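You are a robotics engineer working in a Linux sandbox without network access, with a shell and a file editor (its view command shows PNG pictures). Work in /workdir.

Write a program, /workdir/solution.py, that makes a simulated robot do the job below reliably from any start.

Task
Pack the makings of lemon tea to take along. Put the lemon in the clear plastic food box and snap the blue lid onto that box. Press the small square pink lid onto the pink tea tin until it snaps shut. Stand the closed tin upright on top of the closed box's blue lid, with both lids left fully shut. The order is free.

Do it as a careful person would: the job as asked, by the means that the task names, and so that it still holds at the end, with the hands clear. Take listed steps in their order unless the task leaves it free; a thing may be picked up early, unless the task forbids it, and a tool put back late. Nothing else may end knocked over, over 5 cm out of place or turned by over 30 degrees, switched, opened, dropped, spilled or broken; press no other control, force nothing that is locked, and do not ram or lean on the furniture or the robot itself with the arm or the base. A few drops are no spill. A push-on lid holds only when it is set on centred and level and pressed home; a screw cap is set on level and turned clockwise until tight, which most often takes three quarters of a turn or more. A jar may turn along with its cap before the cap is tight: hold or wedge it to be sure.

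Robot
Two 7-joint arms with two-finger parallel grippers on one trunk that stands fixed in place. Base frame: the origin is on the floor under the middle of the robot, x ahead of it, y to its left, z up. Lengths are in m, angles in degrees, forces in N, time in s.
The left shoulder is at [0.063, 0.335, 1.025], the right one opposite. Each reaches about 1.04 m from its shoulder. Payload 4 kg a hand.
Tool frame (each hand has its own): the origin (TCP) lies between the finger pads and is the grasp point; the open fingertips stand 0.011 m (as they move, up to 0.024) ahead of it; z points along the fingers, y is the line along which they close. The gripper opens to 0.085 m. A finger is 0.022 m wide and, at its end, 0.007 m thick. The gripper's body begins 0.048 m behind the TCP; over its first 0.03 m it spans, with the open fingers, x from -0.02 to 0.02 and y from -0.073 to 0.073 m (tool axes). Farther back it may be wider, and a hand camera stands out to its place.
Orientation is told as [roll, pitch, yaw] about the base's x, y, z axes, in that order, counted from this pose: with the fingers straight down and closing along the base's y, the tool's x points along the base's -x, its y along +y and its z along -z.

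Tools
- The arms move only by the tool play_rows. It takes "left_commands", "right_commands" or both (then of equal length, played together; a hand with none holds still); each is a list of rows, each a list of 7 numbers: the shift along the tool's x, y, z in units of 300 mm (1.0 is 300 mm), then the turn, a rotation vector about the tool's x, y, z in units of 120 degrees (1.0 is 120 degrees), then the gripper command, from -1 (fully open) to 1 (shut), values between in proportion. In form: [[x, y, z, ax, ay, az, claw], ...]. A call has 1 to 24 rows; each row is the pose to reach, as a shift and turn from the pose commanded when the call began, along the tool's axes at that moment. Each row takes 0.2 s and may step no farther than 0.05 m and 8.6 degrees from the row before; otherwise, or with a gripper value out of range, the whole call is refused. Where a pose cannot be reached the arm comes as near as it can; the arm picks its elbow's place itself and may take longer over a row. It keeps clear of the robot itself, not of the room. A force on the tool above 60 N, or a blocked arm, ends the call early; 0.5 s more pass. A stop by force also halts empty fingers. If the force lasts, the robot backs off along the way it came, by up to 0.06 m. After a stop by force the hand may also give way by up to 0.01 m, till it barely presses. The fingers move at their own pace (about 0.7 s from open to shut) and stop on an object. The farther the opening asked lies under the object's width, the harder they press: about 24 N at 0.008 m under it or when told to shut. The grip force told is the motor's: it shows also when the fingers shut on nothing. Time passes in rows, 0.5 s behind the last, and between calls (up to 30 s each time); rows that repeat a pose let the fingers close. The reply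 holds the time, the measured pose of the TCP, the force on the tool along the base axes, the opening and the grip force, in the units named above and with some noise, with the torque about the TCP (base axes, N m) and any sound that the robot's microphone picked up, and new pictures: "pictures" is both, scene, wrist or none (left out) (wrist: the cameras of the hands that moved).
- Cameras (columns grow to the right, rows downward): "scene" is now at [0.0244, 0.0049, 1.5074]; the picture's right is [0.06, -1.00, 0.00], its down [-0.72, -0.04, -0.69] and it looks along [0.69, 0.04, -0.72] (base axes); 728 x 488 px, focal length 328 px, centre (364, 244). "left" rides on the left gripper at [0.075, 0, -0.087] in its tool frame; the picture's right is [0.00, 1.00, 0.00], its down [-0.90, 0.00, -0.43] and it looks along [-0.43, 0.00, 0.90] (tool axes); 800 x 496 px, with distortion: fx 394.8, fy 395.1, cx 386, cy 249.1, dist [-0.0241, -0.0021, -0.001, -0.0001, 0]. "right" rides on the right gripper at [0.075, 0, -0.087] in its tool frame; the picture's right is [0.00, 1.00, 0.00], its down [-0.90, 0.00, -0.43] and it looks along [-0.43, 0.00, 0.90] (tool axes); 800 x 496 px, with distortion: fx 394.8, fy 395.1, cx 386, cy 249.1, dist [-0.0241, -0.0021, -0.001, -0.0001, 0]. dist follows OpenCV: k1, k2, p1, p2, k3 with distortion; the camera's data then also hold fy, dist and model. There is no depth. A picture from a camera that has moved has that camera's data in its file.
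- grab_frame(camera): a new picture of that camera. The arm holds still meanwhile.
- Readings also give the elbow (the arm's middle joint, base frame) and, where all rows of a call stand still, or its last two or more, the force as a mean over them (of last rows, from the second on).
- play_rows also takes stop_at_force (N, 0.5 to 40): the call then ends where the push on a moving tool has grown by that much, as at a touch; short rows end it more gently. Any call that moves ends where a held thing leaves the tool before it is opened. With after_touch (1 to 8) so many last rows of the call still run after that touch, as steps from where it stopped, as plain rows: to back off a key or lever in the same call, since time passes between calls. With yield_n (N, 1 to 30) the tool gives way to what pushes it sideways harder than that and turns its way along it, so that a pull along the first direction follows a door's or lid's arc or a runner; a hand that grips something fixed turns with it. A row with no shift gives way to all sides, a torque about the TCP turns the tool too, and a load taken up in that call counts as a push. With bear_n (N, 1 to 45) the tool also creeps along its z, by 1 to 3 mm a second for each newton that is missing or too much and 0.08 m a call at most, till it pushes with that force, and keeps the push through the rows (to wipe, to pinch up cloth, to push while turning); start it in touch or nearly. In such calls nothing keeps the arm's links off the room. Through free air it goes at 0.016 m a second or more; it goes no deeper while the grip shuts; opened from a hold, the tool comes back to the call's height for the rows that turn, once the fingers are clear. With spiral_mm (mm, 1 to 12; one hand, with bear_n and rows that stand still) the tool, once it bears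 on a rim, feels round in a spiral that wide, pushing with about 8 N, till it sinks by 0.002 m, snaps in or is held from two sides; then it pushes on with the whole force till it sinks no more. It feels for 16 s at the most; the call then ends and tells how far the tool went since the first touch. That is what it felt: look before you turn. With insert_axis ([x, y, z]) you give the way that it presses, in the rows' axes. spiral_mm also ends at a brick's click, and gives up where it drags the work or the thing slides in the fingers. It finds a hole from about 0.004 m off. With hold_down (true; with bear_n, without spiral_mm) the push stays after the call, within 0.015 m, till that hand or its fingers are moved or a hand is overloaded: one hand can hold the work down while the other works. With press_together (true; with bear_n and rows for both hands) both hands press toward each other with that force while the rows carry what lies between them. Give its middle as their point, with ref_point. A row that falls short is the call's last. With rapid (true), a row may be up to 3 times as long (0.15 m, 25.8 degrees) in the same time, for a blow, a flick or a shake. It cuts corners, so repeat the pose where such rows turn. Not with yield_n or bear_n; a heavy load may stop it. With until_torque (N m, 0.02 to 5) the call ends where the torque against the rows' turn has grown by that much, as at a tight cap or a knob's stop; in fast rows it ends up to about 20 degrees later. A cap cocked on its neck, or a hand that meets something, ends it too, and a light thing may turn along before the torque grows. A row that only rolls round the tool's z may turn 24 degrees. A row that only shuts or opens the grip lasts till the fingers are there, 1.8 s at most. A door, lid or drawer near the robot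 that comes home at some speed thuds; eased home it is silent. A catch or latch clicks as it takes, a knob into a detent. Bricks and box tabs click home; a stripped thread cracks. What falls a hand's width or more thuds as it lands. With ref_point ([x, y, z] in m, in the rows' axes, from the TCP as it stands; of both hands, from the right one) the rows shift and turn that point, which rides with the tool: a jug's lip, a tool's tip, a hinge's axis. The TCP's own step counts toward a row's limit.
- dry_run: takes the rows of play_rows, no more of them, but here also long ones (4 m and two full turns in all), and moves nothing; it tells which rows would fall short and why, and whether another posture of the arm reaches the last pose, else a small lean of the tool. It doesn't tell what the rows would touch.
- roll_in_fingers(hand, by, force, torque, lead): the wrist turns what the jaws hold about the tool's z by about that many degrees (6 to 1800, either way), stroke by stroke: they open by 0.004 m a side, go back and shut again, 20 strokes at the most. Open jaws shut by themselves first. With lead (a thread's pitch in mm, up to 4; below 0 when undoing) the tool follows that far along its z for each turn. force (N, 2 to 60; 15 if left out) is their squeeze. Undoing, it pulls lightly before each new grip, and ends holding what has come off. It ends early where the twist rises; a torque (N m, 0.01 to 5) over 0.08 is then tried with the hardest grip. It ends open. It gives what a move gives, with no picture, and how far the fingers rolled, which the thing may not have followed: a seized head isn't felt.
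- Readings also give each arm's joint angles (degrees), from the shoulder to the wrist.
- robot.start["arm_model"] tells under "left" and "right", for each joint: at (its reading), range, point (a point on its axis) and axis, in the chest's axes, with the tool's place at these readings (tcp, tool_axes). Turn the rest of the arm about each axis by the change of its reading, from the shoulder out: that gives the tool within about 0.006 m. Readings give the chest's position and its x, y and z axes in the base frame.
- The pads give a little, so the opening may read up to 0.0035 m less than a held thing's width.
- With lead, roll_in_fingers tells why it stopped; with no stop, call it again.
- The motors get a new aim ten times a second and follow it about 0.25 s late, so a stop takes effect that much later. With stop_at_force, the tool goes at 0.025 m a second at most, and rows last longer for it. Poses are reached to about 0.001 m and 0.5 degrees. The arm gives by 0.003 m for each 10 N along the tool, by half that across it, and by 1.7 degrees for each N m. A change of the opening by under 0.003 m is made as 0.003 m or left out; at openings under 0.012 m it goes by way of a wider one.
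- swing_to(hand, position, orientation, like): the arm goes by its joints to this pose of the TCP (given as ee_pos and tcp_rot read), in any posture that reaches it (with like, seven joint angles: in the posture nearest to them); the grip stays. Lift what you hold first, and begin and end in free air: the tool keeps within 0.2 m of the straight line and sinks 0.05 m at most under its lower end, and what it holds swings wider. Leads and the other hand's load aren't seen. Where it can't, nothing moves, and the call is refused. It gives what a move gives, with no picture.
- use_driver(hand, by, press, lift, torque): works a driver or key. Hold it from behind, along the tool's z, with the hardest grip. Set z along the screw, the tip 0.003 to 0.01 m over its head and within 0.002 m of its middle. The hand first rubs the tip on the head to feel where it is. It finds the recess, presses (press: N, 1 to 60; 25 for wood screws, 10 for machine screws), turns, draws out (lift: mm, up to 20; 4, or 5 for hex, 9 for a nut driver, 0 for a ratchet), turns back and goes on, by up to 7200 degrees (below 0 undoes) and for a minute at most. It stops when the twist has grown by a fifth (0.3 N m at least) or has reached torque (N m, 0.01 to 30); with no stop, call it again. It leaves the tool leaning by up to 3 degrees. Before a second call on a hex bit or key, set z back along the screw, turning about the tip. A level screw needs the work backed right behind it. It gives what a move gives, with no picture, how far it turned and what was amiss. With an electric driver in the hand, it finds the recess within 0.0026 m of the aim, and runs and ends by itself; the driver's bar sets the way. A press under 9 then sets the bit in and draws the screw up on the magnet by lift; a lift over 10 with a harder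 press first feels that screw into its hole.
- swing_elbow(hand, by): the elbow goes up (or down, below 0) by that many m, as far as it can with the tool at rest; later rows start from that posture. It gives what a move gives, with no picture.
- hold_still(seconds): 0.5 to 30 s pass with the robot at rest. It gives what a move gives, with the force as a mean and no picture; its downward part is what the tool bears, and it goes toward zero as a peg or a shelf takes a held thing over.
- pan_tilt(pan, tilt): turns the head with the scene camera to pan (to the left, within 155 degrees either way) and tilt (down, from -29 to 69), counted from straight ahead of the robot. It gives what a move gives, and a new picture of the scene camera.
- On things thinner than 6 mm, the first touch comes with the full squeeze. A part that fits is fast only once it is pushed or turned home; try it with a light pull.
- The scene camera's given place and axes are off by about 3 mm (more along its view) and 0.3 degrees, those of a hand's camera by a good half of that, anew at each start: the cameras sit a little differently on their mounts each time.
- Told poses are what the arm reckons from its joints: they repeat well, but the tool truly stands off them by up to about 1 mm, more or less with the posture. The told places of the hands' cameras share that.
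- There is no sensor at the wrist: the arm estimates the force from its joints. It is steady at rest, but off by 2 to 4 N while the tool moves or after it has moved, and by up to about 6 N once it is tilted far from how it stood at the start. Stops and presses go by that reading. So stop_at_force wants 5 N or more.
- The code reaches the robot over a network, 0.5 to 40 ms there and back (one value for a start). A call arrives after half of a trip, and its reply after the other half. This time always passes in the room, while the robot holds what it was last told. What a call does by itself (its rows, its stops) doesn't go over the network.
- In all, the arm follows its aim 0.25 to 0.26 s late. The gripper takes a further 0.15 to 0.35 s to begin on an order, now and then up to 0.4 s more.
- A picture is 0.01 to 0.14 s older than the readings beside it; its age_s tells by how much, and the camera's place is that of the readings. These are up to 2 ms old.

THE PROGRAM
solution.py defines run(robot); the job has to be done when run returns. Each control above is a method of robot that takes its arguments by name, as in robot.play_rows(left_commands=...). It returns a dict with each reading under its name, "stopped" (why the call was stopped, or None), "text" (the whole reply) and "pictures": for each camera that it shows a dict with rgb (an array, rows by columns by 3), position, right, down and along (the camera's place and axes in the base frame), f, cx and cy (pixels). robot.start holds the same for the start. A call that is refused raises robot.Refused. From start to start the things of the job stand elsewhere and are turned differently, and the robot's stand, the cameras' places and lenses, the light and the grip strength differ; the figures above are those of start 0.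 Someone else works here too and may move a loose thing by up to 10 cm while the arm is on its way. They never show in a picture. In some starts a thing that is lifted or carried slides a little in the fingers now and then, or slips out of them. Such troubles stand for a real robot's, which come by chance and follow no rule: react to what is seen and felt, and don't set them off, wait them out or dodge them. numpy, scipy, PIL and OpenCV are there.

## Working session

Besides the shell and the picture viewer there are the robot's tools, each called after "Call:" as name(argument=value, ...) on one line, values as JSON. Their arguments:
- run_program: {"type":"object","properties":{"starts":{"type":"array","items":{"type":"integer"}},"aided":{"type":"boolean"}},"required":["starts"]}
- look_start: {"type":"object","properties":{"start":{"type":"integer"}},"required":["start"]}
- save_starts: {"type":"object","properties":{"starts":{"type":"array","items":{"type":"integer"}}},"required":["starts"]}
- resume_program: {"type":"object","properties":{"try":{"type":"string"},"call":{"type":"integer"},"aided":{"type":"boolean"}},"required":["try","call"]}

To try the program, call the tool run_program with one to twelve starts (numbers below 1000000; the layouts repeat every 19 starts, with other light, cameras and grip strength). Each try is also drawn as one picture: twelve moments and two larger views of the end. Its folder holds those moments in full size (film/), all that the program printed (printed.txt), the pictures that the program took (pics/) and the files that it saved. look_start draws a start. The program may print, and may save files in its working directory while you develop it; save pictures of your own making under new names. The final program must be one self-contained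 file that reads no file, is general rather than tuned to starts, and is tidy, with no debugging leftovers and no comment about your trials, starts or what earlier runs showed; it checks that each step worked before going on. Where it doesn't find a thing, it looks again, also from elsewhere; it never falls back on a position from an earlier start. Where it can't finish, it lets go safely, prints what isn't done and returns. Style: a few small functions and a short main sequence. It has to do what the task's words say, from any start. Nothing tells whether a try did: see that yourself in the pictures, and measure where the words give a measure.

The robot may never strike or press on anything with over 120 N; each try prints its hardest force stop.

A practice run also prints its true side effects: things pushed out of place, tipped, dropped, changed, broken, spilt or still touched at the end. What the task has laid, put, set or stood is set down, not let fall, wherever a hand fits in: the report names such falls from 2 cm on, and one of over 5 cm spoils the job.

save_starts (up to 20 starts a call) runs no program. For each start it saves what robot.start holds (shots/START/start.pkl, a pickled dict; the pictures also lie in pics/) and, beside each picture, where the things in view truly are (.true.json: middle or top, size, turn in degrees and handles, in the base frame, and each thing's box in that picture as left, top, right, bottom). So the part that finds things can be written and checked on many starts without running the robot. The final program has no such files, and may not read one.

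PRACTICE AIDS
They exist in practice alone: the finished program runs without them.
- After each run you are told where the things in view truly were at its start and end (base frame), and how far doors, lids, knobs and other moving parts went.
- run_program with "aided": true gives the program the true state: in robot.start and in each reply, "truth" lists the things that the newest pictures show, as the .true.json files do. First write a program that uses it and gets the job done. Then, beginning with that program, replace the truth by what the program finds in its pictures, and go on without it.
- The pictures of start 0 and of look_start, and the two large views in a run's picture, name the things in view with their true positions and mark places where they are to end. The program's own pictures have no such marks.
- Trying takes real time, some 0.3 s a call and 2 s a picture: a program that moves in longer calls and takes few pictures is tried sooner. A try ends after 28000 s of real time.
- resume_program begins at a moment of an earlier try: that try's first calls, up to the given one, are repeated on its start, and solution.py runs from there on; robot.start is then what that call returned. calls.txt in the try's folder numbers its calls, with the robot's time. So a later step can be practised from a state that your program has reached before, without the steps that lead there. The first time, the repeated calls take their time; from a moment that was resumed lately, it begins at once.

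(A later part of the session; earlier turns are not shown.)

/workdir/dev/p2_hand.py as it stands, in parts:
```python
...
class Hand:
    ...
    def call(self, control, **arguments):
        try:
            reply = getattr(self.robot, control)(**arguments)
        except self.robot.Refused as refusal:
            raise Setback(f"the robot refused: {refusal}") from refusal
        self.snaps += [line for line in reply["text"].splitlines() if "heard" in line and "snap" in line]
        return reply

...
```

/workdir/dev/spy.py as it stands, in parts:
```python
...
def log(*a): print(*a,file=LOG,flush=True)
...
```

```bash
cd /workdir && f=runs/014_start57/log.txt; grep -vE "grab_frame|^   e" $f | sed -n '76,84p' | cut -c1-140; echo ...;  n=$(grep -n "TRACK blue" $f | head -1 | cut -d: -f1); tail -n +$n $f | grep -vE "grab_frame|^   e|LOCATE (closed|lemon)|op 0.08" | cut -c1-140 | head -75
```

```text
IS_SEATED pink lid True [-0.0007, -0.0004, 0.0] yaw 0.6 tilt 0.0 (0.00s)
  43 t89.1 l n1 [0.6087, 0.3118, 0.9988] [0.2, 11.8, 171.4] F [-0.6, -0.7, 0.9] op 0.0
  44 t90.9 l n6 [0.6652, 0.2396, 0.9161] [0.0, -0.1, 171.2] F [-0.9, 0.9, 3.0] op 0.0
  45 t92.9 l n12 [0.6656, 0.2394, 0.9095] [0.0, 0.0, 171.2] F [-0.9, -0.2, 2.4] op 0.0 stopped in row 8 (left hand): FORCE's line, as far al
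  46 t94.2 l n4 [0.6648, 0.24, 0.9307] [0.0, -0.1, 171.1] F [-1.0, -1.1, -0.1] op 0.0
CHOOSE_GRIP pink lid left [0.666, 0.2386, 0.8752] yaw -32.4 tilt 15.0 (0.02s)
  47 t97.0 l n6 [0.6661, 0.2387, 0.9149] [0.2, 14.9, 147.6] F [-0.6, -0.2, 0.2] op 0.0853
LOCATE pink lid [0.6609, 0.2449, 0.8629] yaw 57.7 tilt 19.2 0.73/1.00 (0.24s)
TRACK pink lid True 0.56/1.00 [0.6609, 0.2449, 0.8629] yaw 57.7 tilt 19.2 d [-4.1  5.6  3.9]
...
TRACK blue lid True 0.64/0.66 [0.7693, -0.251, 0.76] yaw 90.2 tilt 0.0 d [0.4 0.9 0. ]
  113 t230.1 r n10 [0.7742, -0.1575, 0.799] [-0.2, 15.1, -179.9] F [0.2, 0.0, 2.0] op 0.0348
  114 t231.4 r n1 [0.7743, -0.1572, 0.8003] [-0.2, 15.1, -179.9] F [0.0, 0.8, 3.7] op 0.012
LOOKOUT [ 0.06 -0.12  0.  ] [0.70833333] (0.08s)
  115 t234.2 r n11 [0.7346, -0.0189, 0.9008] [-0.1, 15.1, -133.6] F [-1.5, -1.3, -0.1] op 0.012
      TRUE blue lid [0.8, -0.086, 0.869] -44.0 0 [0.861, 0.878]
HELD blue lid 0.36/0.37 [ 0.9  1.5 -0.5] [ 0.8 -0.5 -0. ] [0.7999, -0.086, 0.8598] yaw 136.4 tilt 1.0
TRACK food box True 0.62/0.69 [0.7387, 0.0329, 0.76] yaw 136.6 tilt 0.0 d [ 0.3 -0.2  0. ]
  117 t236.5 r n6 [0.6734, 0.1, 0.9002] [0.4, 15.6, -133.6] F [-0.4, 0.4, 1.1] op 0.012
      TRUE blue lid [0.739, 0.032, 0.869] -44.0 1 [0.859, 0.879]
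  118 t238.6 r n4 [0.6642, 0.0982, 0.8794] [3.4, 19.7, -132.5] F [-0.9, 0.3, 0.7] op 0.012
      TRUE blue lid [0.732, 0.032, 0.853] -44.0 6 [0.833, 0.873]
HELD blue lid 0.36/0.37 [ 0.   0.1 -0. ] [ 0.1 -0.   0.1] [0.7333, 0.032, 0.8437] yaw 136.4 tilt 4.6
  120 t243.4 r n19 [0.6767, 0.0989, 0.8594] [0.9, 16.0, -133.3] F [-2.8, 0.8, 4.0] op 0.012
      TRUE lemon [0.744, 0.027, 0.792] 24.0 25 [0.747, 0.837]
      TRUE food box [0.742, 0.033, 0.791] 136.0 0 [0.76, 0.823]
      TRUE blue lid [0.742, 0.032, 0.827] -44.0 5 [0.812, 0.842]
  121 t245.1 r n7 [0.6753, 0.0985, 0.8583] [0.9, 15.8, -133.2] F [-2.1, 0.8, 0.4] op 0.012 stopped in row 6 (right hand): FORCE's line, as f
      TRUE blue lid [0.741, 0.032, 0.827] -44.0 5 [0.812, 0.842]
HELD blue lid 0.41/0.42 [ 0.5  0.8 -2. ] [-2.4 -0.9 -0. ] [0.7421, 0.0323, 0.8168] yaw 136.6 tilt 2.4
IS_SEATED blue lid True [-0.003, -0.0018, 0.0028] yaw 0.0 tilt 2.4 (0.00s)
  123 t247.1 r n1 [0.6751, 0.0995, 0.8584] [0.9, 15.8, -133.2] F [-1.1, 0.5, 1.0] op 0.0281
      TRUE blue lid [0.741, 0.033, 0.826] -44.0 3 [0.811, 0.841]
  124 t249.0 r n3 [0.6744, 0.1004, 0.8878] [0.9, 15.8, -133.2] F [-1.9, -0.2, 0.4] op 0.0281
LOCATE blue lid [0.7411, 0.031, 0.8175] yaw 136.4 tilt 3.0 1.00/1.00 (0.59s)
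LOCATE blue lid [0.741, 0.0312, 0.8177] yaw 136.4 tilt 3.1 1.00/1.00 (1.30s)
IS_SEATED blue lid False [-0.003, -0.0003, 0.0037] yaw -0.1 tilt 3.1 (0.00s)
SETBACK the blue lid is not home
LOCATE food box [0.5553, 0.1628, 0.76] yaw 90.8 tilt 0.0 0.40/0.74 (1.90s)
LOCATE blue lid [0.741, 0.0306, 0.814] yaw 135.9 tilt 0.0 0.87/1.00 (3.58s)
CHOOSE_GRIP blue lid left [0.6788, 0.1015, 0.8518] yaw 45.9 tilt 8.0 (0.02s)
LOCATE blue lid [0.7415, 0.0313, 0.818] yaw 136.2 tilt 3.1 1.00/1.00 (0.55s)
LOCATE blue lid [0.7416, 0.0313, 0.8181] yaw 136.2 tilt 3.1 1.00/1.00 (1.16s)
IS_SEATED blue lid False [-0.0034, -0.0008, 0.0041] yaw -0.3 tilt 3.1 (0.00s)
CHOOSE_GRIP blue lid left [0.6718, 0.0963, 0.8508] yaw 46.3 tilt 3.1 (0.01s)
  138 t284.7 l n13 [0.6693, 0.0964, 0.891] [2.3, 2.1, -133.7] F [-0.2, -0.7, 0.8] op 0.0356
TRACK blue lid True 0.65/0.65 [0.7412, 0.0318, 0.818] yaw 136.2 tilt 3.1 d [-0.4  0.5 -0. ]
  140 t287.7 l n10 [0.6706, 0.0969, 0.8509] [2.3, 2.2, -133.7] F [-0.9, -0.3, 1.4] op 0.0356
  141 t289.0 l n1 [0.6715, 0.0969, 0.8515] [2.4, 2.2, -133.7] F [-0.5, 0.7, 2.5] op 0.012
LOOKOUT [ 0.   -0.03  0.  ] [0.45833333] (0.08s)
  142 t290.3 l n4 [0.6699, 0.0682, 0.897] [-0.1, -0.1, -133.5] F [-0.6, -1.0, 1.7] op 0.0 stopped in row 4 (left hand): the held thing left 
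      TRUE lemon [0.743, 0.027, 0.792] 24.0 25 [0.747, 0.837]
      TRUE food box [0.741, 0.033, 0.791] 136.0 0 [0.76, 0.823]
      TRUE blue lid [0.739, 0.034, 0.831] -43.0 6 [0.81, 0.852]
SETBACK the blue lid slipped out of the fingers
LOCATE food box [0.555, -0.2394, 0.76] yaw 90.8 tilt 0.0 0.41/0.74 (1.98s)
LOCATE blue lid [0.739, 0.0319, 0.823] yaw 137.0 tilt 0.0 0.83/1.00 (3.70s)
CHOOSE_GRIP blue lid left [0.6753, 0.1015, 0.8608] yaw 47.0 tilt 8.0 (0.02s)
LOCATE blue lid [0.7397, 0.0326, 0.8229] yaw 136.6 tilt 6.2 1.00/1.00 (0.61s)
LOCATE blue lid [0.7399, 0.0328, 0.8231] yaw 136.6 tilt 6.1 1.00/1.00 (1.18s)
IS_SEATED blue lid False [-0.0011, -0.0007, 0.0091] yaw 0.0 tilt 6.1 (0.00s)
CHOOSE_GRIP blue lid left [0.668, 0.0972, 0.8523] yaw 46.9 tilt 6.1 (0.01s)
  152 t321.8 l n12 [0.6637, 0.097, 0.8913] [4.1, 4.3, -133.2] F [-1.3, -0.6, 1.6] op 0.0356
TRACK blue lid True 0.64/0.64 [0.7395, 0.0334, 0.823] yaw 136.6 tilt 6.1 d [-0.4  0.6 -0. ]
  154 t324.7 l n9 [0.6679, 0.0975, 0.8522] [4.2, 4.3, -133.2] F [-1.4, -0.6, 2.0] op 0.0356
  155 t326.0 l n1 [0.668, 0.0973, 0.853] [4.2, 4.3, -133.2] F [-2.2, 0.7, 4.0] op 0.012
      TRUE lemon [0.744, 0.027, 0.792] 24.0 25 [0.747, 0.837]
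      TRUE food box [0.742, 0.033, 0.791] 136.0 0 [0.76, 0.823]
LOOKOUT [ 0.   -0.03  0.  ] [0.45833333] (0.08s)
  156 t327.6 l n4 [0.6699, 0.0676, 0.8972] [-0.1, -0.2, -133.3] F [-1.1, -0.4, 1.0] op 0.012
      TRUE blue lid [0.739, 0.005, 0.868] -43.0 0 [0.859, 0.876]
      TRUE blue lid [0.739, 0.005, 0.868] -43.0 0 [0.859, 0.877]
HELD blue lid 0.36/0.39 [ 0.2  0.6 -0.3] [-0.  -0.2  0.1] [0.7384, 0.0037, 0.8595] yaw 136.8 tilt 0.3
TRACK food box True 0.44/0.44 [0.7412, 0.0331, 0.76] yaw 136.3 tilt 0.0 d [2.6 0.  0. ]
  158 t329.3 l n3 [0.6709, 0.0975, 0.8969] [0.2, -0.2, -133.4] F [-0.6, 0.2, -0.1] op 0.012
      TRUE blue lid [0.74, 0.034, 0.868] -43.0 0 [0.859, 0.877]
  159 t330.6 l n4 [0.663, 0.0966, 0.8766] [2.5, 3.7, -133.6] F [-0.8, 0.2, 1.5] op 0.012
      TRUE blue lid [0.734, 0.033, 0.852] -44.0 5 [0.834, 0.869]
      TRUE blue lid [0.734, 0.033, 0.851] -44.0 4 [0.834, 0.868]
HELD blue lid 0.36/0.39 [-0.1  0.2  0. ] [-0.1  0.   0. ] [0.7338, 0.033, 0.8434] yaw 136.3 tilt 4.5
  161 t335.5 l n19 [0.6745, 0.097, 0.8545] [0.5, -0.1, -133.9] F [-0.9, -0.5, -0.3] op 0.012
      TRUE lemon [0.745, 0.027, 0.792] 24.0 25 [0.747, 0.837]
      TRUE food box [0.743, 0.033, 0.791] 136.0 0 [0.76, 0.823]
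      TRUE blue lid [0.743, 0.033, 0.824] -44.0 1 [0.813, 0.834]
  162 t336.8 l n6 [0.6733, 0.0971, 0.8522] [0.4, 0.0, -133.8] F [-1.4, 0.0, 1.6] op 0.012 stopped in row 4 (left hand): FORCE's line, as far
```

```bash
cd /workdir && cat > dev/movers.py <<'E'
import re,glob,sys,numpy as np
for p in sys.argv[1:]:
  for f in sorted(glob.glob(f'/workdir/runs/{p}*/log.txt')):
    last={}; call=''; prev=''
    for l in open(f):
        if re.match(r'  \d+ t',l): prev=call; call=l
        m=re.match(r' +TRUE ([a-z ]+) (\[.*?\])',l)
        if m:
            c=np.array(eval(m[2])); 
            if m[1] in last and np.linalg.norm((c-last[m[1]])[:2])>0.012 and abs(c[2]-last[m[1]][2])<0.002 and c[2]<0.8+0.02*(m[1]=='tea tin'):
                print(f[14:-8],m[1],last[m[1]],c,'|',prev[:60].strip(),'|',call[:60].strip())
            last[m[1]]=c
E
python dev/movers.py 00 01; for t in blue pink; do grep -h -A1 "HELD $t" runs/01[1-4]*/log.txt | grep IS_SEATED | awk '{print $7,$11}' | tr -d ']' | sort -n | awk '{printf "%.1f/%s ",$1*1000,$2}'; echo; done
```

```text
007_start2 lemon [ 0.707 -0.117  0.792] [ 0.714 -0.128  0.792] | 50 t85.5 r n7 [0.668, -0.0302, 0.8607] [0.4, 8.2, -134.7] | 51 t86.8 r n1 [0.6683, -0.03, 0.8614] [0.2, 7.9, -134.7] F
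008_start11 lemon [0.678 0.043 0.792] [0.682 0.031 0.792] | 42 t74.8 r n3 [0.607, 0.0497, 0.8746] [3.8, 10.6, -93.3] F | 43 t78.5 r n16 [0.6147, 0.0567, 0.8548] [0.1, 7.9, -93.9]
008_start2 lemon [ 0.707 -0.116  0.792] [ 0.717 -0.126  0.793] | 42 t72.9 r n3 [0.6601, -0.1695, 0.8761] [-3.4, 2.4, 143.0] | 43 t76.6 r n16 [0.6713, -0.1669, 0.8605] [-0.2, 0.2, 143.3
008_start5 lemon [ 0.658 -0.079  0.792] [ 0.653 -0.067  0.792] | 42 t72.5 r n3 [0.5878, -0.0839, 0.8728] [3.3, 2.5, -89.6] | 43 t76.2 r n16 [0.5959, -0.0756, 0.8544] [0.0, 0.1, -89.8]
008_start7 tea tin [0.825 0.074 0.816] [0.831 0.011 0.817] | 10 t24.3 r n14 [0.4996, -0.5507, 1.0496] [0.0, 19.8, 180.0 | 11 t28.2 l n16 [0.7938, 0.085, 0.952] [0.0, 24.1, 161.2] F
009_start13 tea tin [0.707 0.068 0.816] [0.675 0.167 0.816] | 36 t70.5 r n1 [0.6556, -0.3498, 0.7974] [0.1, -0.3, 90.2] | 38 t74.7 r n18 [0.6656, -0.0275, 0.8874] [0.1, 0.3, -161.2
009_start15 lemon [ 0.718 -0.074  0.792] [ 0.718 -0.058  0.792] | 42 t70.5 r n3 [0.7314, -0.1711, 0.8784] [-2.5, 11.8, -172. | 44 t74.7 r n18 [0.739, -0.1628, 0.8547] [0.1, 7.8, -171.8]
009_start17 lemon [ 0.656 -0.023  0.793] [ 0.662 -0.012  0.792] | 26 t49.2 l n1 [0.6561, -0.0225, 0.801] [-8.0, 7.8, 120.6] | 27 t50.7 l n4 [0.6556, -0.0225, 0.8811] [-8.0, 7.9, 120.6]
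009_start17 blue lid [ 0.719 -0.3    0.768] [ 0.7   -0.287  0.768] | 36 t67.2 r n1 [0.6548, -0.2999, 0.7972] [0.0, 0.1, 90.3] F | 38 t68.8 r n16 [0.638, -0.229, 0.8931] [0.0, 0.3, 108.0] F
009_start17 tea tin [0.653 0.111 0.816] [0.648 0.242 0.816] | 51 t84.9 r n1 [0.6355, -0.2926, 0.7969] [0.0, 0.3, 95.0] F | 53 t88.7 r n16 [0.5696, 0.0634, 0.9174] [0.1, 0.1, -178.0]
009_start17 pink lid [0.7   0.3   0.769] [0.713 0.323 0.769] | 51 t84.9 r n1 [0.6355, -0.2926, 0.7969] [0.0, 0.3, 95.0] F | 53 t88.7 r n16 [0.5696, 0.0634, 0.9174] [0.1, 0.1, -178.0]
009_start18 lemon [0.658 0.021 0.792] [0.668 0.033 0.792] | 43 t78.3 r n3 [0.6575, -0.0508, 0.8768] [-4.3, 2.7, -176.0 | 45 t82.7 r n19 [0.6649, -0.0408, 0.8536] [-0.3, -0.4, -175
009_start4 tea tin [0.677 0.104 0.816] [0.673 0.122 0.816] | 36 t69.5 r n1 [0.7056, -0.3074, 0.7986] [0.0, 8.2, 90.0] F | 38 t73.7 r n18 [0.6948, 0.007, 0.9181] [0.0, 7.8, -163.0]
009_start4 lemon [ 0.729 -0.084  0.792] [ 0.739 -0.073  0.792] | 42 t76.3 r n3 [0.7509, -0.152, 0.8767] [-3.9, 10.5, -163.7 | 44 t80.7 r n19 [0.7562, -0.1413, 0.8539] [-0.3, 7.9, -162.
009_start5 pink lid [0.7   0.3   0.769] [0.658 0.138 0.769] | 66 t105.1 l n1 [0.7005, 0.3001, 0.7773] [0.0, 24.8, -179.9 | 68 t108.6 l n13 [0.6564, 0.1456, 0.9377] [0.1, 25.0, 123.2
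009_start7 lemon [ 0.677 -0.071  0.792] [ 0.676 -0.055  0.792] | 42 t70.9 r n3 [0.7025, -0.1694, 0.8762] [-2.9, 4.0, -161.1 | 44 t75.2 r n19 [0.7077, -0.1586, 0.8533] [-0.2, 0.3, -160.
009_start8 lemon [ 0.747 -0.05   0.792] [ 0.744 -0.037  0.792] | 42 t74.7 r n3 [0.6767, -0.0441, 0.8786] [3.9, 10.7, -93.2] | 44 t79.1 r n19 [0.6851, -0.0366, 0.8543] [-0.1, 7.8, -93.9
009_start9 lemon [ 0.725 -0.062  0.792] [ 0.736 -0.053  0.792] | 42 t72.5 r n3 [0.7061, -0.129, 0.8782] [-3.7, 10.4, 161.5] | 44 t76.9 r n19 [0.7164, -0.1229, 0.8538] [-0.1, 8.0, 162.1
011_start12 lemon [ 0.732 -0.116  0.792] [ 0.728 -0.101  0.792] | 84 t154.3 r n2 [0.7613, -0.2112, 0.88] [-9.3, 17.8, -161.3 | 86 t158.7 r n19 [0.7666, -0.2006, 0.856] [-6.6, 14.4, -160
011_start20 pink lid [0.7   0.35  0.769] [0.715 0.33  0.769] | 15 t33.3 l n1 [0.7004, 0.35, 0.7748] [0.1, 7.8, -179.7] F | 16 t35.3 l n9 [0.7262, 0.3141, 0.909] [0.0, 7.6, 154.4] F
011_start20 lemon [0.661 0.011 0.792] [0.669 0.024 0.792] | 87 t164.4 r n2 [0.577, -0.0408, 0.8774] [-2.9, -3.0, 119.9 | 89 t168.8 r n19 [0.5792, -0.0303, 0.8549] [-0.8, 1.0, 119.
011_start23 lemon [ 0.729 -0.088  0.792] [ 0.738 -0.075  0.792] | 72 t132.1 r n2 [0.6377, -0.1265, 0.8781] [-3.1, 4.3, 107.0 | 74 t136.5 r n19 [0.643, -0.1164, 0.8547] [-0.2, 8.1, 107.6
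011_start7 lemon [ 0.681 -0.073  0.792] [ 0.679 -0.057  0.792] | 72 t132.9 r n2 [0.7096, -0.1678, 0.8779] [-3.4, 12.6, -161 | 74 t137.3 r n19 [0.7145, -0.1572, 0.8554] [-0.5, 8.6, -161
011_start8 lemon [ 0.751 -0.052  0.792] [ 0.751 -0.039  0.793] | 68 t127.1 r n1 [0.7298, -0.3949, 0.7987] [0.0, 8.2, -179.6 | 69 t130.2 r n11 [0.7177, -0.0842, 0.883] [0.1, 8.2, 175.9]
011_start8 food box [ 0.746 -0.05   0.791] [ 0.746 -0.037  0.791] | 68 t127.1 r n1 [0.7298, -0.3949, 0.7987] [0.0, 8.2, -179.6 | 69 t130.2 r n11 [0.7177, -0.0842, 0.883] [0.1, 8.2, 175.9]
012_start31 lemon [ 0.732 -0.115  0.792] [ 0.73  -0.1    0.792] | 72 t140.1 r n4 [0.765, -0.2109, 0.8785] [-3.8, 20.8, -159. | 74 t144.4 r n19 [0.7703, -0.1996, 0.8569] [-1.2, 16.8, -15
012_start33 lemon [ 0.684 -0.015  0.792] [ 0.68  -0.027  0.792] | 71 t140.3 r n4 [0.6055, -0.0792, 0.8775] [-3.1, 4.4, 129.0 | 73 t144.7 r n19 [0.6171, -0.0815, 0.8535] [-0.2, 0.6, 129.
012_start34 lemon [ 0.722 -0.075  0.792] [ 0.716 -0.064  0.792] | 74 t137.9 r n4 [0.7338, -0.1754, 0.8777] [-3.3, 11.8, -172 | 76 t142.3 r n19 [0.7409, -0.1663, 0.8551] [-0.3, 8.4, -172
012_start37 lemon [0.659 0.017 0.792] [0.668 0.03  0.792] | 74 t141.7 r n4 [0.5578, 0.013, 0.8792] [3.0, 11.8, -84.9] | 76 t146.1 r n19 [0.5646, 0.0234, 0.8548] [0.2, 8.2, -85.6]
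012_start39 blue lid [ 0.72  -0.252  0.768] [ 0.724 -0.268  0.768] | 69 t133.4 r n1 [0.719, -0.3457, 0.7969] [-0.2, 0.1, 179.8] | 70 t135.3 r n14 [0.6959, -0.2756, 0.8972] [0.0, 0.0, 167.8
012_start39 lemon [0.661 0.011 0.792] [0.67  0.023 0.792] | 87 t167.5 r n4 [0.5708, -0.0425, 0.8769] [-7.9, -3.6, 119. | 89 t172.1 r n20 [0.5727, -0.0317, 0.8535] [-9.8, 0.2, 119.
013_start39 lemon [0.659 0.01  0.792] [0.666 0.023 0.792] | 73 t140.2 r n4 [0.5744, -0.0415, 0.8759] [-2.8, -4.0, 120. | 75 t144.6 r n19 [0.5778, -0.0297, 0.8531] [0.1, -0.7, 119.
013_start41 lemon [ 0.698 -0.027  0.792] [ 0.706 -0.038  0.792] | 72 t146.2 r n4 [0.6587, -0.1151, 0.8783] [-2.9, 11.7, 151. | 74 t150.6 r n19 [0.6705, -0.1124, 0.8548] [0.1, 7.6, 152.3
013_start42 lemon [ 0.729 -0.087  0.792] [ 0.737 -0.075  0.792] | 71 t137.7 r n4 [0.7441, -0.1536, 0.8797] [-4.4, 17.6, -163 | 73 t142.1 r n19 [0.7492, -0.1424, 0.8562] [-0.7, 14.9, -16
013_start44 lemon [ 0.71  -0.014  0.792] [0.709 0.    0.792] | 93 t198.8 r n4 [0.6808, -0.1093, 0.8792] [-3.4, 11.2, 163. | 95 t203.2 r n19 [0.6912, -0.1037, 0.8562] [-0.4, 7.6, 163.
013_start45 lemon [ 0.68  -0.073  0.792] [ 0.678 -0.057  0.792] | 73 t136.7 r n4 [0.7112, -0.1664, 0.8781] [-5.0, 10.9, -161 | 75 t141.1 r n19 [0.7164, -0.1556, 0.8545] [-2.3, 7.6, -161
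013_start46 lemon [ 0.751 -0.052  0.792] [ 0.748 -0.04   0.792] | 71 t140.3 r n4 [0.7404, -0.152, 0.8789] [-6.0, 11.3, 174.4 | 73 t144.8 r n19 [0.75, -0.1449, 0.8559] [-3.5, 7.6, 174.7]
013_start47 lemon [ 0.728 -0.056  0.792] [ 0.719 -0.048  0.792] | 71 t140.8 r n4 [0.6311, -0.0305, 0.8785] [3.2, 12.0, -107. | 73 t145.2 r n19 [0.6414, -0.0243, 0.8552] [0.8, 8.0, -107.
013_start48 lemon [ 0.825 -0.04   0.792] [ 0.821 -0.028  0.792] | 86 t168.5 r n4 [0.8218, -0.1418, 0.8788] [-5.6, 29.1, -179 | 88 t173.6 r n19 [0.8298, -0.1342, 0.8568] [-2.8, 25.5, -17
013_start50 lemon [ 0.734 -0.117  0.792] [ 0.729 -0.101  0.792] | 72 t140.4 r n4 [0.7598, -0.209, 0.8787] [-3.3, 19.2, -159. | 74 t144.8 r n19 [0.7649, -0.198, 0.8569] [-0.6, 15.5, -158
014_start53 lemon [ 0.723 -0.073  0.792] [ 0.717 -0.06   0.792] | 74 t147.8 r n4 [0.735, -0.1737, 0.8778] [-3.3, 12.1, -172. | 76 t153.6 r n19 [0.742, -0.1645, 0.8554] [-0.7, 8.0, -172.
014_start56 lemon [0.66  0.015 0.792] [0.669 0.027 0.792] | 72 t148.4 r n4 [0.5575, 0.0126, 0.8786] [2.9, 11.7, -85.2] | 74 t153.3 r n19 [0.5648, 0.0218, 0.8558] [0.3, 7.8, -85.4]
014_start58 lemon [0.663 0.012 0.792] [0.671 0.026 0.792] | 71 t150.2 r n4 [0.5765, -0.0412, 0.8772] [-2.7, -3.6, 120. | 73 t155.1 r n19 [0.5787, -0.0291, 0.8547] [-0.3, 0.0, 119.
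014_start61 lemon [ 0.731 -0.088  0.792] [ 0.741 -0.08   0.792] | 71 t147.6 r n4 [0.7063, -0.0179, 0.8789] [4.5, 17.1, -161. | 73 t152.6 r n19 [0.7155, -0.0235, 0.8567] [0.5, 14.1, -161
-11.6/6.2 -8.3/4.7 -0.4/0.1 -0.4/0.3 -0.3/0.1 -0.3/0.3 -0.3/0.3 -0.2/0.1 -0.2/0.3 -0.1/0.2 -0.1/0.8 -0.0/0.2 0.1/0.1 0.1/0.2 0.2/0.1 0.3/0.2 0.3/0.3 0.4/0.1 0.4/0.2 0.4/0.2 0.4/0.2 0.5/0.1 0.5/0.1 0.5/0.3 0.5/0.4 0.6/0.1 0.6/0.3 0.6/0.5 0.7/0.1 0.7/0.2 0.7/0.3 0.8/0.4 0.8/0.4 0.8/0.6 0.9/0.6 0.9/0.6 0.9/0.6 0.9/0.9 1.0/0.6 1.1/0.2 1.1/0.6 1.1/0.6 1.2/1.0 1.2/1.2 1.3/1.1 1.4/0.3 2.1/1.0 2.3/0.7 2.8/2.4 
-2.7/0.0 -0.5/0.1 -0.5/0.2 -0.4/0.4 -0.3/0.2 -0.2/0.1 -0.1/0.2 0.1/1.0 0.2/0.1 0.2/0.3 0.3/0.0 0.3/0.2 0.3/0.3 0.4/0.0 0.4/0.2 0.5/0.1 0.5/0.1 0.5/0.2 0.5/0.2 0.5/0.2 0.5/0.3 0.6/0.1 0.6/0.2 0.6/0.2 0.6/0.3 0.6/0.3 0.7/0.2 0.7/0.4 0.8/0.1 0.8/0.1 0.8/0.3 0.8/0.5 0.9/0.4 0.9/0.8 1.0/0.1 1.0/0.1 1.0/0.3 1.1/0.0 1.1/0.2 1.1/0.2 1.1/0.2 1.2/0.2 1.2/0.2 1.4/0.2 1.5/0.3 1.6/0.3 1.6/0.5 1.8/0.3 2.4/0.1 
```

```bash
cd /workdir && ls && cat build.sh && wc -l dev/p*.py && cat dev/p1_geometry.py dev/p3_view.py
```

```text
build.sh
dev
last.sh
mont.py
pics
runs
shots
solution.py
start0
t.py
t2.py
tr.py
#!/bin/bash
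# build.sh [extra dev parts]
cd /workdir; cat dev/p1_geometry.py dev/p3_view.py dev/p2_hand.py dev/p4_plan.py dev/p5_main.py > solution.py
for x in "$@"; do cat dev/$x.py >> solution.py; done
python -m pyflakes solution.py 2>/dev/null | head; python -c "import ast;ast.parse(open('solution.py').read())"; wc -l solution.py
  131 dev/p1_geometry.py
  187 dev/p2_hand.py
  206 dev/p3_view.py
  121 dev/p4_plan.py
  251 dev/p5_main.py
  896 total
"""Pack a lemon in a food box, shut the box and a tea tin, and stand the tin on the box."""
import time
from collections import namedtuple
from functools import lru_cache, partial
from itertools import product

import cv2
import numpy as np
from scipy import ndimage
from scipy.spatial.transform import Rotation

# Poses are 4 x 4 matrices in m. A thing's frame lies at the middle of its foot, x along its length, z up.
Thing = namedtuple("Thing", "name length width height corner")
LEMON = Thing("lemon", 0.080, 0.058, 0.057, 0.028)
BOX = Thing("food box", 0.192, 0.132, 0.063, 0.022)
TIN = Thing("tea tin", 0.074, 0.074, 0.113, 0.012)
BLUE = Thing("blue lid", 0.200, 0.140, 0.017, 0.026)
PINK = Thing("pink lid", 0.082, 0.082, 0.018, 0.012)
SHUT_BOX = Thing("closed box", 0.200, 0.140, 0.070, 0.026)
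SHUT_TIN = Thing("closed tin", 0.082, 0.082, 0.116, 0.012)
RIDGE = 0.012                           # width of the blue lid's raised edge
PANEL = {BLUE: 0.013, PINK: 0.018}      # height of a lid's middle over its foot
TABLE = 0.760

OPEN = 0.085
WRIST = 0.3095                          # from the wrist's centre to the TCP
REACH = 0.718                           # from the shoulder to the wrist, elbow slightly bent
SHOULDER = {"left": np.array([0.063, 0.335, 1.025]), "right": np.array([0.063, -0.335, 1.025])}


class Setback(Exception):
    """A step did not work out and has to be tried anew."""


# ---------------------------------------------------------------- geometry

def shift(x=0.0, y=0.0, z=0.0):
    pose = np.eye(4)
    pose[:3, 3] = x, y, z
    return pose


def turn(x=0.0, y=0.0, z=0.0):
    """The pose turned by a rotation vector in degrees."""
    pose = np.eye(4)
    pose[:3, :3] = cv2.Rodrigues(np.radians([x, y, z]))[0]
    return pose


def inv(pose):
    return np.linalg.inv(pose)


def apply(pose, points):
    return np.asarray(points) @ pose[:3, :3].T + pose[:3, 3]


def rotvec(pose):
    return Rotation.from_matrix(pose[:3, :3]).as_rotvec(degrees=True)


def yaw_of(pose):
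    return np.degrees(np.arctan2(pose[1, 0], pose[0, 0]))


def tilt_of(pose):
    return np.degrees(np.arccos(min(abs(pose[2, 2]), 1.0)))


def apart(a, b):
    return np.linalg.norm(a[:3, 3] - b[:3, 3])


def mismatch(a, b):
    """The distance of two poses, a degree counted as a millimetre."""
    return apart(a, b) + 0.001 * np.linalg.norm(rotvec(inv(a) @ b))


def blend(a, b, share):
    step = inv(a) @ b
    return a @ shift(*step[:3, 3] * share) @ turn(*rotvec(step) * share)


def at_height(pose, z):
    return shift(z=z - pose[2, 3]) @ pose


def spun(pose, angle):
    """The pose turned on the spot about the upright."""
    return shift(*pose[:3, 3]) @ turn(z=angle) @ shift(*-pose[:3, 3]) @ pose


def pointing(heading, pitch=0.0):
    """Fingers down and camera toward the heading, then the fingers swung that way by pitch."""
    return turn(z=heading) @ turn(y=-pitch) @ turn(x=180)


def ring(length, width, corner, z, count):
    """Evenly spaced points round a rounded rectangle, and their outward normals."""
    angles = np.concatenate([np.linspace(k, k + 1, 12) for k in range(4)] + [[4]]) * np.pi / 2
    signs = np.repeat([(1, 1), (-1, 1), (-1, -1), (1, -1), (1, 1)], [12, 12, 12, 12, 1], axis=0)
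    line = signs * (length / 2 - corner, width / 2 - corner) + corner * np.c_[np.cos(angles), np.sin(angles)]
    way = np.r_[0, np.cumsum(np.linalg.norm(np.diff(line, axis=0), axis=1))]
    marks = (np.arange(count) + 0.5) / count * way[-1]
    x, y, angle = (np.interp(marks, way, values) for values in (*line.T, angles))
    return np.c_[x, y, np.full(count, z)], np.c_[np.cos(angle), np.sin(angle), np.zeros(count)]


def hull(thing):
    """Points round a thing's surface."""
    if thing is LEMON:
        return LOOKS[LEMON].rings[:, ::4].reshape(-1, 3)
    return np.vstack([ring(thing.length, thing.width, thing.corner, z, 40)[0] for z in (0, thing.height)])


def distance_to(thing, pose, points):
    """From points to a thing; the open food box counts as hollow."""
    local = apply(inv(pose), points)
    over = np.abs(local[..., :2]) - (thing.length / 2 - thing.corner, thing.width / 2 - thing.corner)
    beside = np.linalg.norm(np.maximum(over, 0), axis=-1) + np.minimum(over.max(axis=-1), 0) - thing.corner
    if thing is BOX:
        beside = np.abs(beside + 0.005) - 0.005
    above = np.abs(local[..., 2] - thing.height / 2) - thing.height / 2
    return np.hypot(np.maximum(beside, 0), np.maximum(above, 0)) + np.minimum(np.maximum(beside, above), 0)


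def fingertip(opening):
    """How far the fingertips stand ahead of the TCP."""
    return np.sqrt(0.0575 ** 2 - (opening / 2 - 0.0055) ** 2) - 0.033


# ---------------------------------------------------------------- seeing

class View:
    """A picture with its camera, and the part of it that the hand hides."""

    def __init__(self, picture):
        self.rgb = picture["rgb"].astype(np.float32)
        self.blind = np.zeros(self.rgb.shape[:2], bool)
        self.pose = shift(*picture["position"])
        self.pose[:3, :3] = Rotation.from_matrix(np.c_[picture["right"], picture["down"], picture["along"]]).as_matrix()
        self.focal = np.array([picture["f"], picture.get("fy", picture["f"])])
        self.centre = np.array([picture["cx"], picture["cy"]])
        self.dist = picture.get("dist", np.zeros(5))
        self.measured = lru_cache(lambda colour: colour(self.rgb))

    def pixels(self, points):
        """Where points given in the camera's frame appear."""
        depth = np.maximum(points[..., 2], 1e-3)
        x, y = np.clip(points[..., 0] / depth, -2, 2), np.clip(points[..., 1] / depth, -2, 2)
        k1, k2, p1, p2, k3 = self.dist
        r = x * x + y * y
        gain = 1 + r * (k1 + r * (k2 + r * k3)) + 2 * (p1 * y + p2 * x)
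        return np.stack([x * gain + p2 * r, y * gain + p1 * r], -1) * self.focal + self.centre

    def project(self, points):
        return self.pixels(apply(inv(self.pose), points))


def in_sight(blind, pixels):
    column, row = np.moveaxis(np.round(pixels).astype(int), -1, 0)
    inside = (column > 4) & (column < blind.shape[1] - 5) & (row > 4) & (row < blind.shape[0] - 5)
    return inside & ~blind[row * inside, column * inside]


def sample(image, pixels):
    return cv2.remap(image, pixels.astype(np.float32), None, cv2.INTER_LINEAR, borderMode=cv2.BORDER_REPLICATE)


def tint(*weights):
    """A measure of colour that light and shade leave nearly unchanged."""
    return lambda rgb: rgb @ np.float32(weights) / (rgb.sum(axis=-1) + 30)


def haze(rgb):
    """The faint blue of clear plastic; strongly coloured things are left out."""
    blue = tint(-25, 0, 25)(rgb)
    return np.where((blue > -8) & (blue < 3.5), blue, np.nan)


def darkness(rgb):
    return -np.log(rgb.sum(axis=-1) + 60)


# What a thing looks like: rings of points whose outermost make its outline, the way the rings run at
# each point, and a measure of colour that is about one higher on the thing than beside it.
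Look = namedtuple("Look", "rings tangents colour")


def rounded(length, width, corner, profile, colour):
    """The look of a rounded rectangle whose side follows a profile of (inset, height) pairs."""
    points, normals = ring(length, width, corner, 0, 160)
    rings = np.array([points - inset * normals + (0, 0, z) for inset, z in profile])
    return Look(rings, np.cross((0, 0, 1), normals), colour)


def oval(length, width, colour):
    angle = np.linspace(0, 2 * np.pi, 80, endpoint=False)
    equator = np.c_[length * np.cos(angle), width * np.sin(angle), 0 * angle] / 2
    rings = np.array([equator * np.cos(a) + (0, 0, width / 2 * (1 + np.sin(a))) for a in np.linspace(-1.2, 1.2, 13)])
    return Look(rings, np.roll(equator, -1, axis=0) - np.roll(equator, 1, axis=0), colour)


def finger_edges():
    """The look of the open finger pads' straight edges, in the tool's frame."""
    lines = [((10.5, 44.0, 8.3), (10.5, 47.5, 8.3)), ((11.5, 48.6, 5.5), (11.5, 48.6, 1.0)),
             ((-4.5, 42.5, 11.0), (5.5, 42.5, 11.0)), ((-10.5, 42.5, -20.0), (-10.5, 42.5, 3.0))]
    lines += [((x1, -y1, z1), (x0, -y0, z0)) for (x0, y0, z0), (x1, y1, z1) in lines]
    ends = np.array(lines) / 1000
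    points = np.concatenate([np.linspace(a, b, 10) for a, b in ends])
    return Look(points[None], np.repeat(ends[:, 0] - ends[:, 1], 10, axis=0), darkness)


FINGERS = finger_edges()
LOOKS = {
    LEMON: oval(0.077, 0.057, tint(1.5, 1.5, -3)),
    BOX: rounded(0.1902, 0.1304, 0.0253, [(0, 0.0622)], haze),
    TIN: rounded(0.0707, 0.0707, 0.0144, [(0, 0.113)], darkness),
    BLUE: rounded(0.1988, 0.139, 0.0297, [(0, 0.003), (0, 0.0143), (0.002, 0.017)], tint(-2.5, 0, 2.5)),
    PINK: rounded(0.0766, 0.0766, 0.015, [(-0.0007, 0), (0, 0.015), (0.002, 0.018)], tint(4, -6, 2)),
}
LOOKS[SHUT_BOX] = LOOKS[BLUE]._replace(rings=LOOKS[BLUE].rings + (0, 0, SHUT_BOX.height - BLUE.height))
LOOKS[SHUT_TIN] = LOOKS[PINK]._replace(rings=LOOKS[PINK].rings + (0, 0, SHUT_TIN.height - PINK.height))


def slope_map(colour, view, grid):
    """The way in which a measure of colour grows over a level grid."""
    pixels = view.project(grid)
    values = cv2.GaussianBlur(sample(cv2.GaussianBlur(view.measured(colour), (3, 3), 0), pixels), (0, 0), 1.0)
    slopes = np.nan_to_num(np.dstack(np.gradient(values))) * in_sight(view.blind, pixels)[..., None]
    return slopes / np.sqrt((slopes ** 2).sum(axis=2, keepdims=True) + 0.01)


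def search(thing, view, foot, low, high):
    """The three likeliest level poses of a thing with its foot at that height and its middle between two corners."""
    look, cell = LOOKS[thing], 0.002 if thing in (BOX, TIN) else 0.003
    edge = look.rings[len(look.rings) // 2]
    normals = np.cross(look.tangents, (0, 0, 1)) / np.linalg.norm(look.tangents, axis=1)[:, None]
    margin = int(np.linalg.norm(edge[:, :2], axis=1).max() / cell) + 2
    xs, ys = (np.arange(a - margin * cell, b + (margin + 1) * cell, cell) for a, b in zip(low, high))
    slopes = slope_map(look.colour, view, np.dstack(np.meshgrid(xs, ys, foot + edge[0, 2], indexing="ij")))
    yaws, scores = range(0, 90 if thing.length == thing.width else 180, 3 if thing.length > 0.1 else 6), []
    for yaw in yaws:
        stencil = np.zeros((2 * margin + 1, 2 * margin + 1, 2), np.float32)
        cells = np.round(apply(turn(z=yaw), edge)[:, :2] / cell).astype(int) + margin
        np.add.at(stencil, tuple(cells.T), -apply(turn(z=yaw), normals)[:, :2] / len(edge))
        scores.append(cv2.matchTemplate(slopes, stencil, cv2.TM_CCORR))
    score = np.max(scores, axis=0)
    peaks = sorted(zip(*np.nonzero(score == ndimage.maximum_filter(score, 21))), key=lambda at: -score[at])
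    return [shift(xs[i + margin], ys[j + margin], foot) @ turn(z=yaws[np.argmax([s[i, j] for s in scores])])
            for i, j in peaks[:3]]


def edges(look, view, colour, pose, span):
    """The outline at this pose: its points, their normals in the picture, how many pixels farther out
    the picture has an edge, how clear that edge is, and whether the point is in sight."""
    pixels = view.project(apply(pose, look.rings))
    along = view.project(apply(pose, look.rings[-1] + 1e-3 * look.tangents)) - pixels[-1]
    normals = along[:, ::-1] * (-1, 1) / (np.linalg.norm(along, axis=1)[:, None] + 1e-12)
    outermost = (pixels * normals).sum(axis=2).argmax(axis=0), np.arange(len(normals))
    points, pixels = look.rings[outermost], pixels[outermost]
    steps = np.arange(-span - 1, span + 1.1, 0.5)
    lines = pixels[:, None] + steps[:, None] * normals[:, None]
    values = np.mean([sample(colour, lines + k * normals[:, None, ::-1] * (1, -1)) for k in range(-2, 3)], axis=0)
    falls = -7 * np.nan_to_num(ndimage.gaussian_filter1d(values, 2.0, axis=1, order=1, mode="nearest"))
    peak = falls[:, 1:-1].argmax(axis=1) + 1
    a, b, c = (falls[np.arange(len(peak)), peak + k] for k in (-1, 0, 1))
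    out = steps[peak] + 0.5 * np.clip((c - a) / np.maximum(4 * b - 2 * a - 2 * c, 1e-6), -1, 1)
    seen = in_sight(view.blind, pixels)
    clear = np.clip((b - 0.1) / 0.25, 0, 1) * seen * in_sight(view.blind, pixels + out[:, None] * normals)
    return points, normals, out, clear, seen


# A fitted pose, the share of its outline that lies on edges in the pictures, and the share that is in sight.
Sighting = namedtuple("Sighting", "pose support seen")
LEVEL = (0.03, 0.03, 0, 0, 0, 20)
FREE = (0.03, 0.03, 0.02, 15, 15, 20)


def fit(look, views, guess, play=LEVEL, spans=(10, 6, 4, 4), pivot=np.eye(4)):
    """Pull an outline onto the pictures' edges. The play says how far it may shift and turn about the pivot."""
    def posed(values):
        return guess @ pivot @ shift(*(values * play)[:3]) @ turn(*(values * play)[3:]) @ inv(pivot)

    values = np.zeros(6)
    for span in spans:
        parts, nudged = [], [posed(values + nudge) for nudge in 1e-3 * np.eye(7, 6, -1)]
        for view in views:
            points, normals, *rest = edges(look, view, view.measured(look.colour), nudged[0], span)
            moved = np.array([view.project(apply(pose, points)) for pose in nudged])
            parts.append(np.column_stack([np.einsum("kij,ij->ik", moved[1:] - moved[0], normals) / 1e-3, *rest]))
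        rates, out, clear, seen = np.hsplit(np.vstack(parts), (6, 7, 8))
        step = np.zeros((6, 1))
        for scale in (span, span / 2, span / 4, span / 4, span / 4):
            weighted = rates * clear / (1 + ((out - rates @ step) / scale) ** 2) ** 2 / 4
            step = np.linalg.solve(weighted.T @ rates + np.eye(6), weighted.T @ out - values[:, None])
        values = values + step[:, 0]
    on_edge = clear ** 2 * (np.abs(out - rates @ step) < max(2, span / 2))
    on_edge, seen = (each.reshape(len(views), -1).sum(axis=0) for each in (on_edge, seen))
    return Sighting(posed(values), np.sqrt(on_edge / np.maximum(seen, 1)).mean(), (seen > 0).mean())


def best(sightings, margin=0.0):
    """The sighting with the most support; the others have to beat the first by the margin."""
    first, *others = sightings
    rival = max(others, key=lambda sighting: sighting.support, default=first)
    return rival if rival.support > first.support + margin else first


# The heights over the table at which a thing may lie level: on the table, on its seat, on a rim.
PERCHES = {LEMON: (0, 0.004), BLUE: (0, 0.054, 0.063), PINK: (0, 0.099, 0.113), SHUT_TIN: (0, 0.066)}
# With less support for a level pose, a thing may lie askew; highlights blur the pink lid's outline.
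SURELY_LEVEL = {BLUE: 0.9, PINK: 0.7, SHUT_TIN: 0.7}


def is_plausible(thing, pose):
    lowest = apply(pose, hull(thing))[:, 2].min() - TABLE
    return tilt_of(pose) < 45 and -0.012 < lowest < PERCHES[thing][-1] + 0.015


def locate(thing, views, last, area=None):
    """The best sighting of a thing in an area, or else near its last pose. Lids may also lie askew."""
    x, y = last[:2, 3]
    area, levels = area or ((x - 0.13, y - 0.13), (x + 0.13, y + 0.13)), []
    for foot in TABLE + np.array(PERCHES.get(thing, [0])):
        guesses = [pose for view in views for pose in search(thing, view, foot, *area)]
        guesses.append(shift(x, y, foot) @ turn(z=yaw_of(last)))
        levels.append(best(fit(LOOKS[thing], views, guess) for guess in guesses))
        if levels[-1].support > 0.9:
            break
    if best(levels).support >= SURELY_LEVEL.get(thing, 0):
        return best(levels)
    askew = [fit(LOOKS[thing], views, level.pose @ turn(*lean), FREE, (40, 25, 16, 10, 6, 4, 4))
             for level in levels[:2] for lean in ((0, 0), (20, 0), (-20, 0), (0, 20), (0, -20))]
    return best([best(levels)] + [sighting for sighting in askew if is_plausible(thing, sighting.pose)], 0.1)
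```

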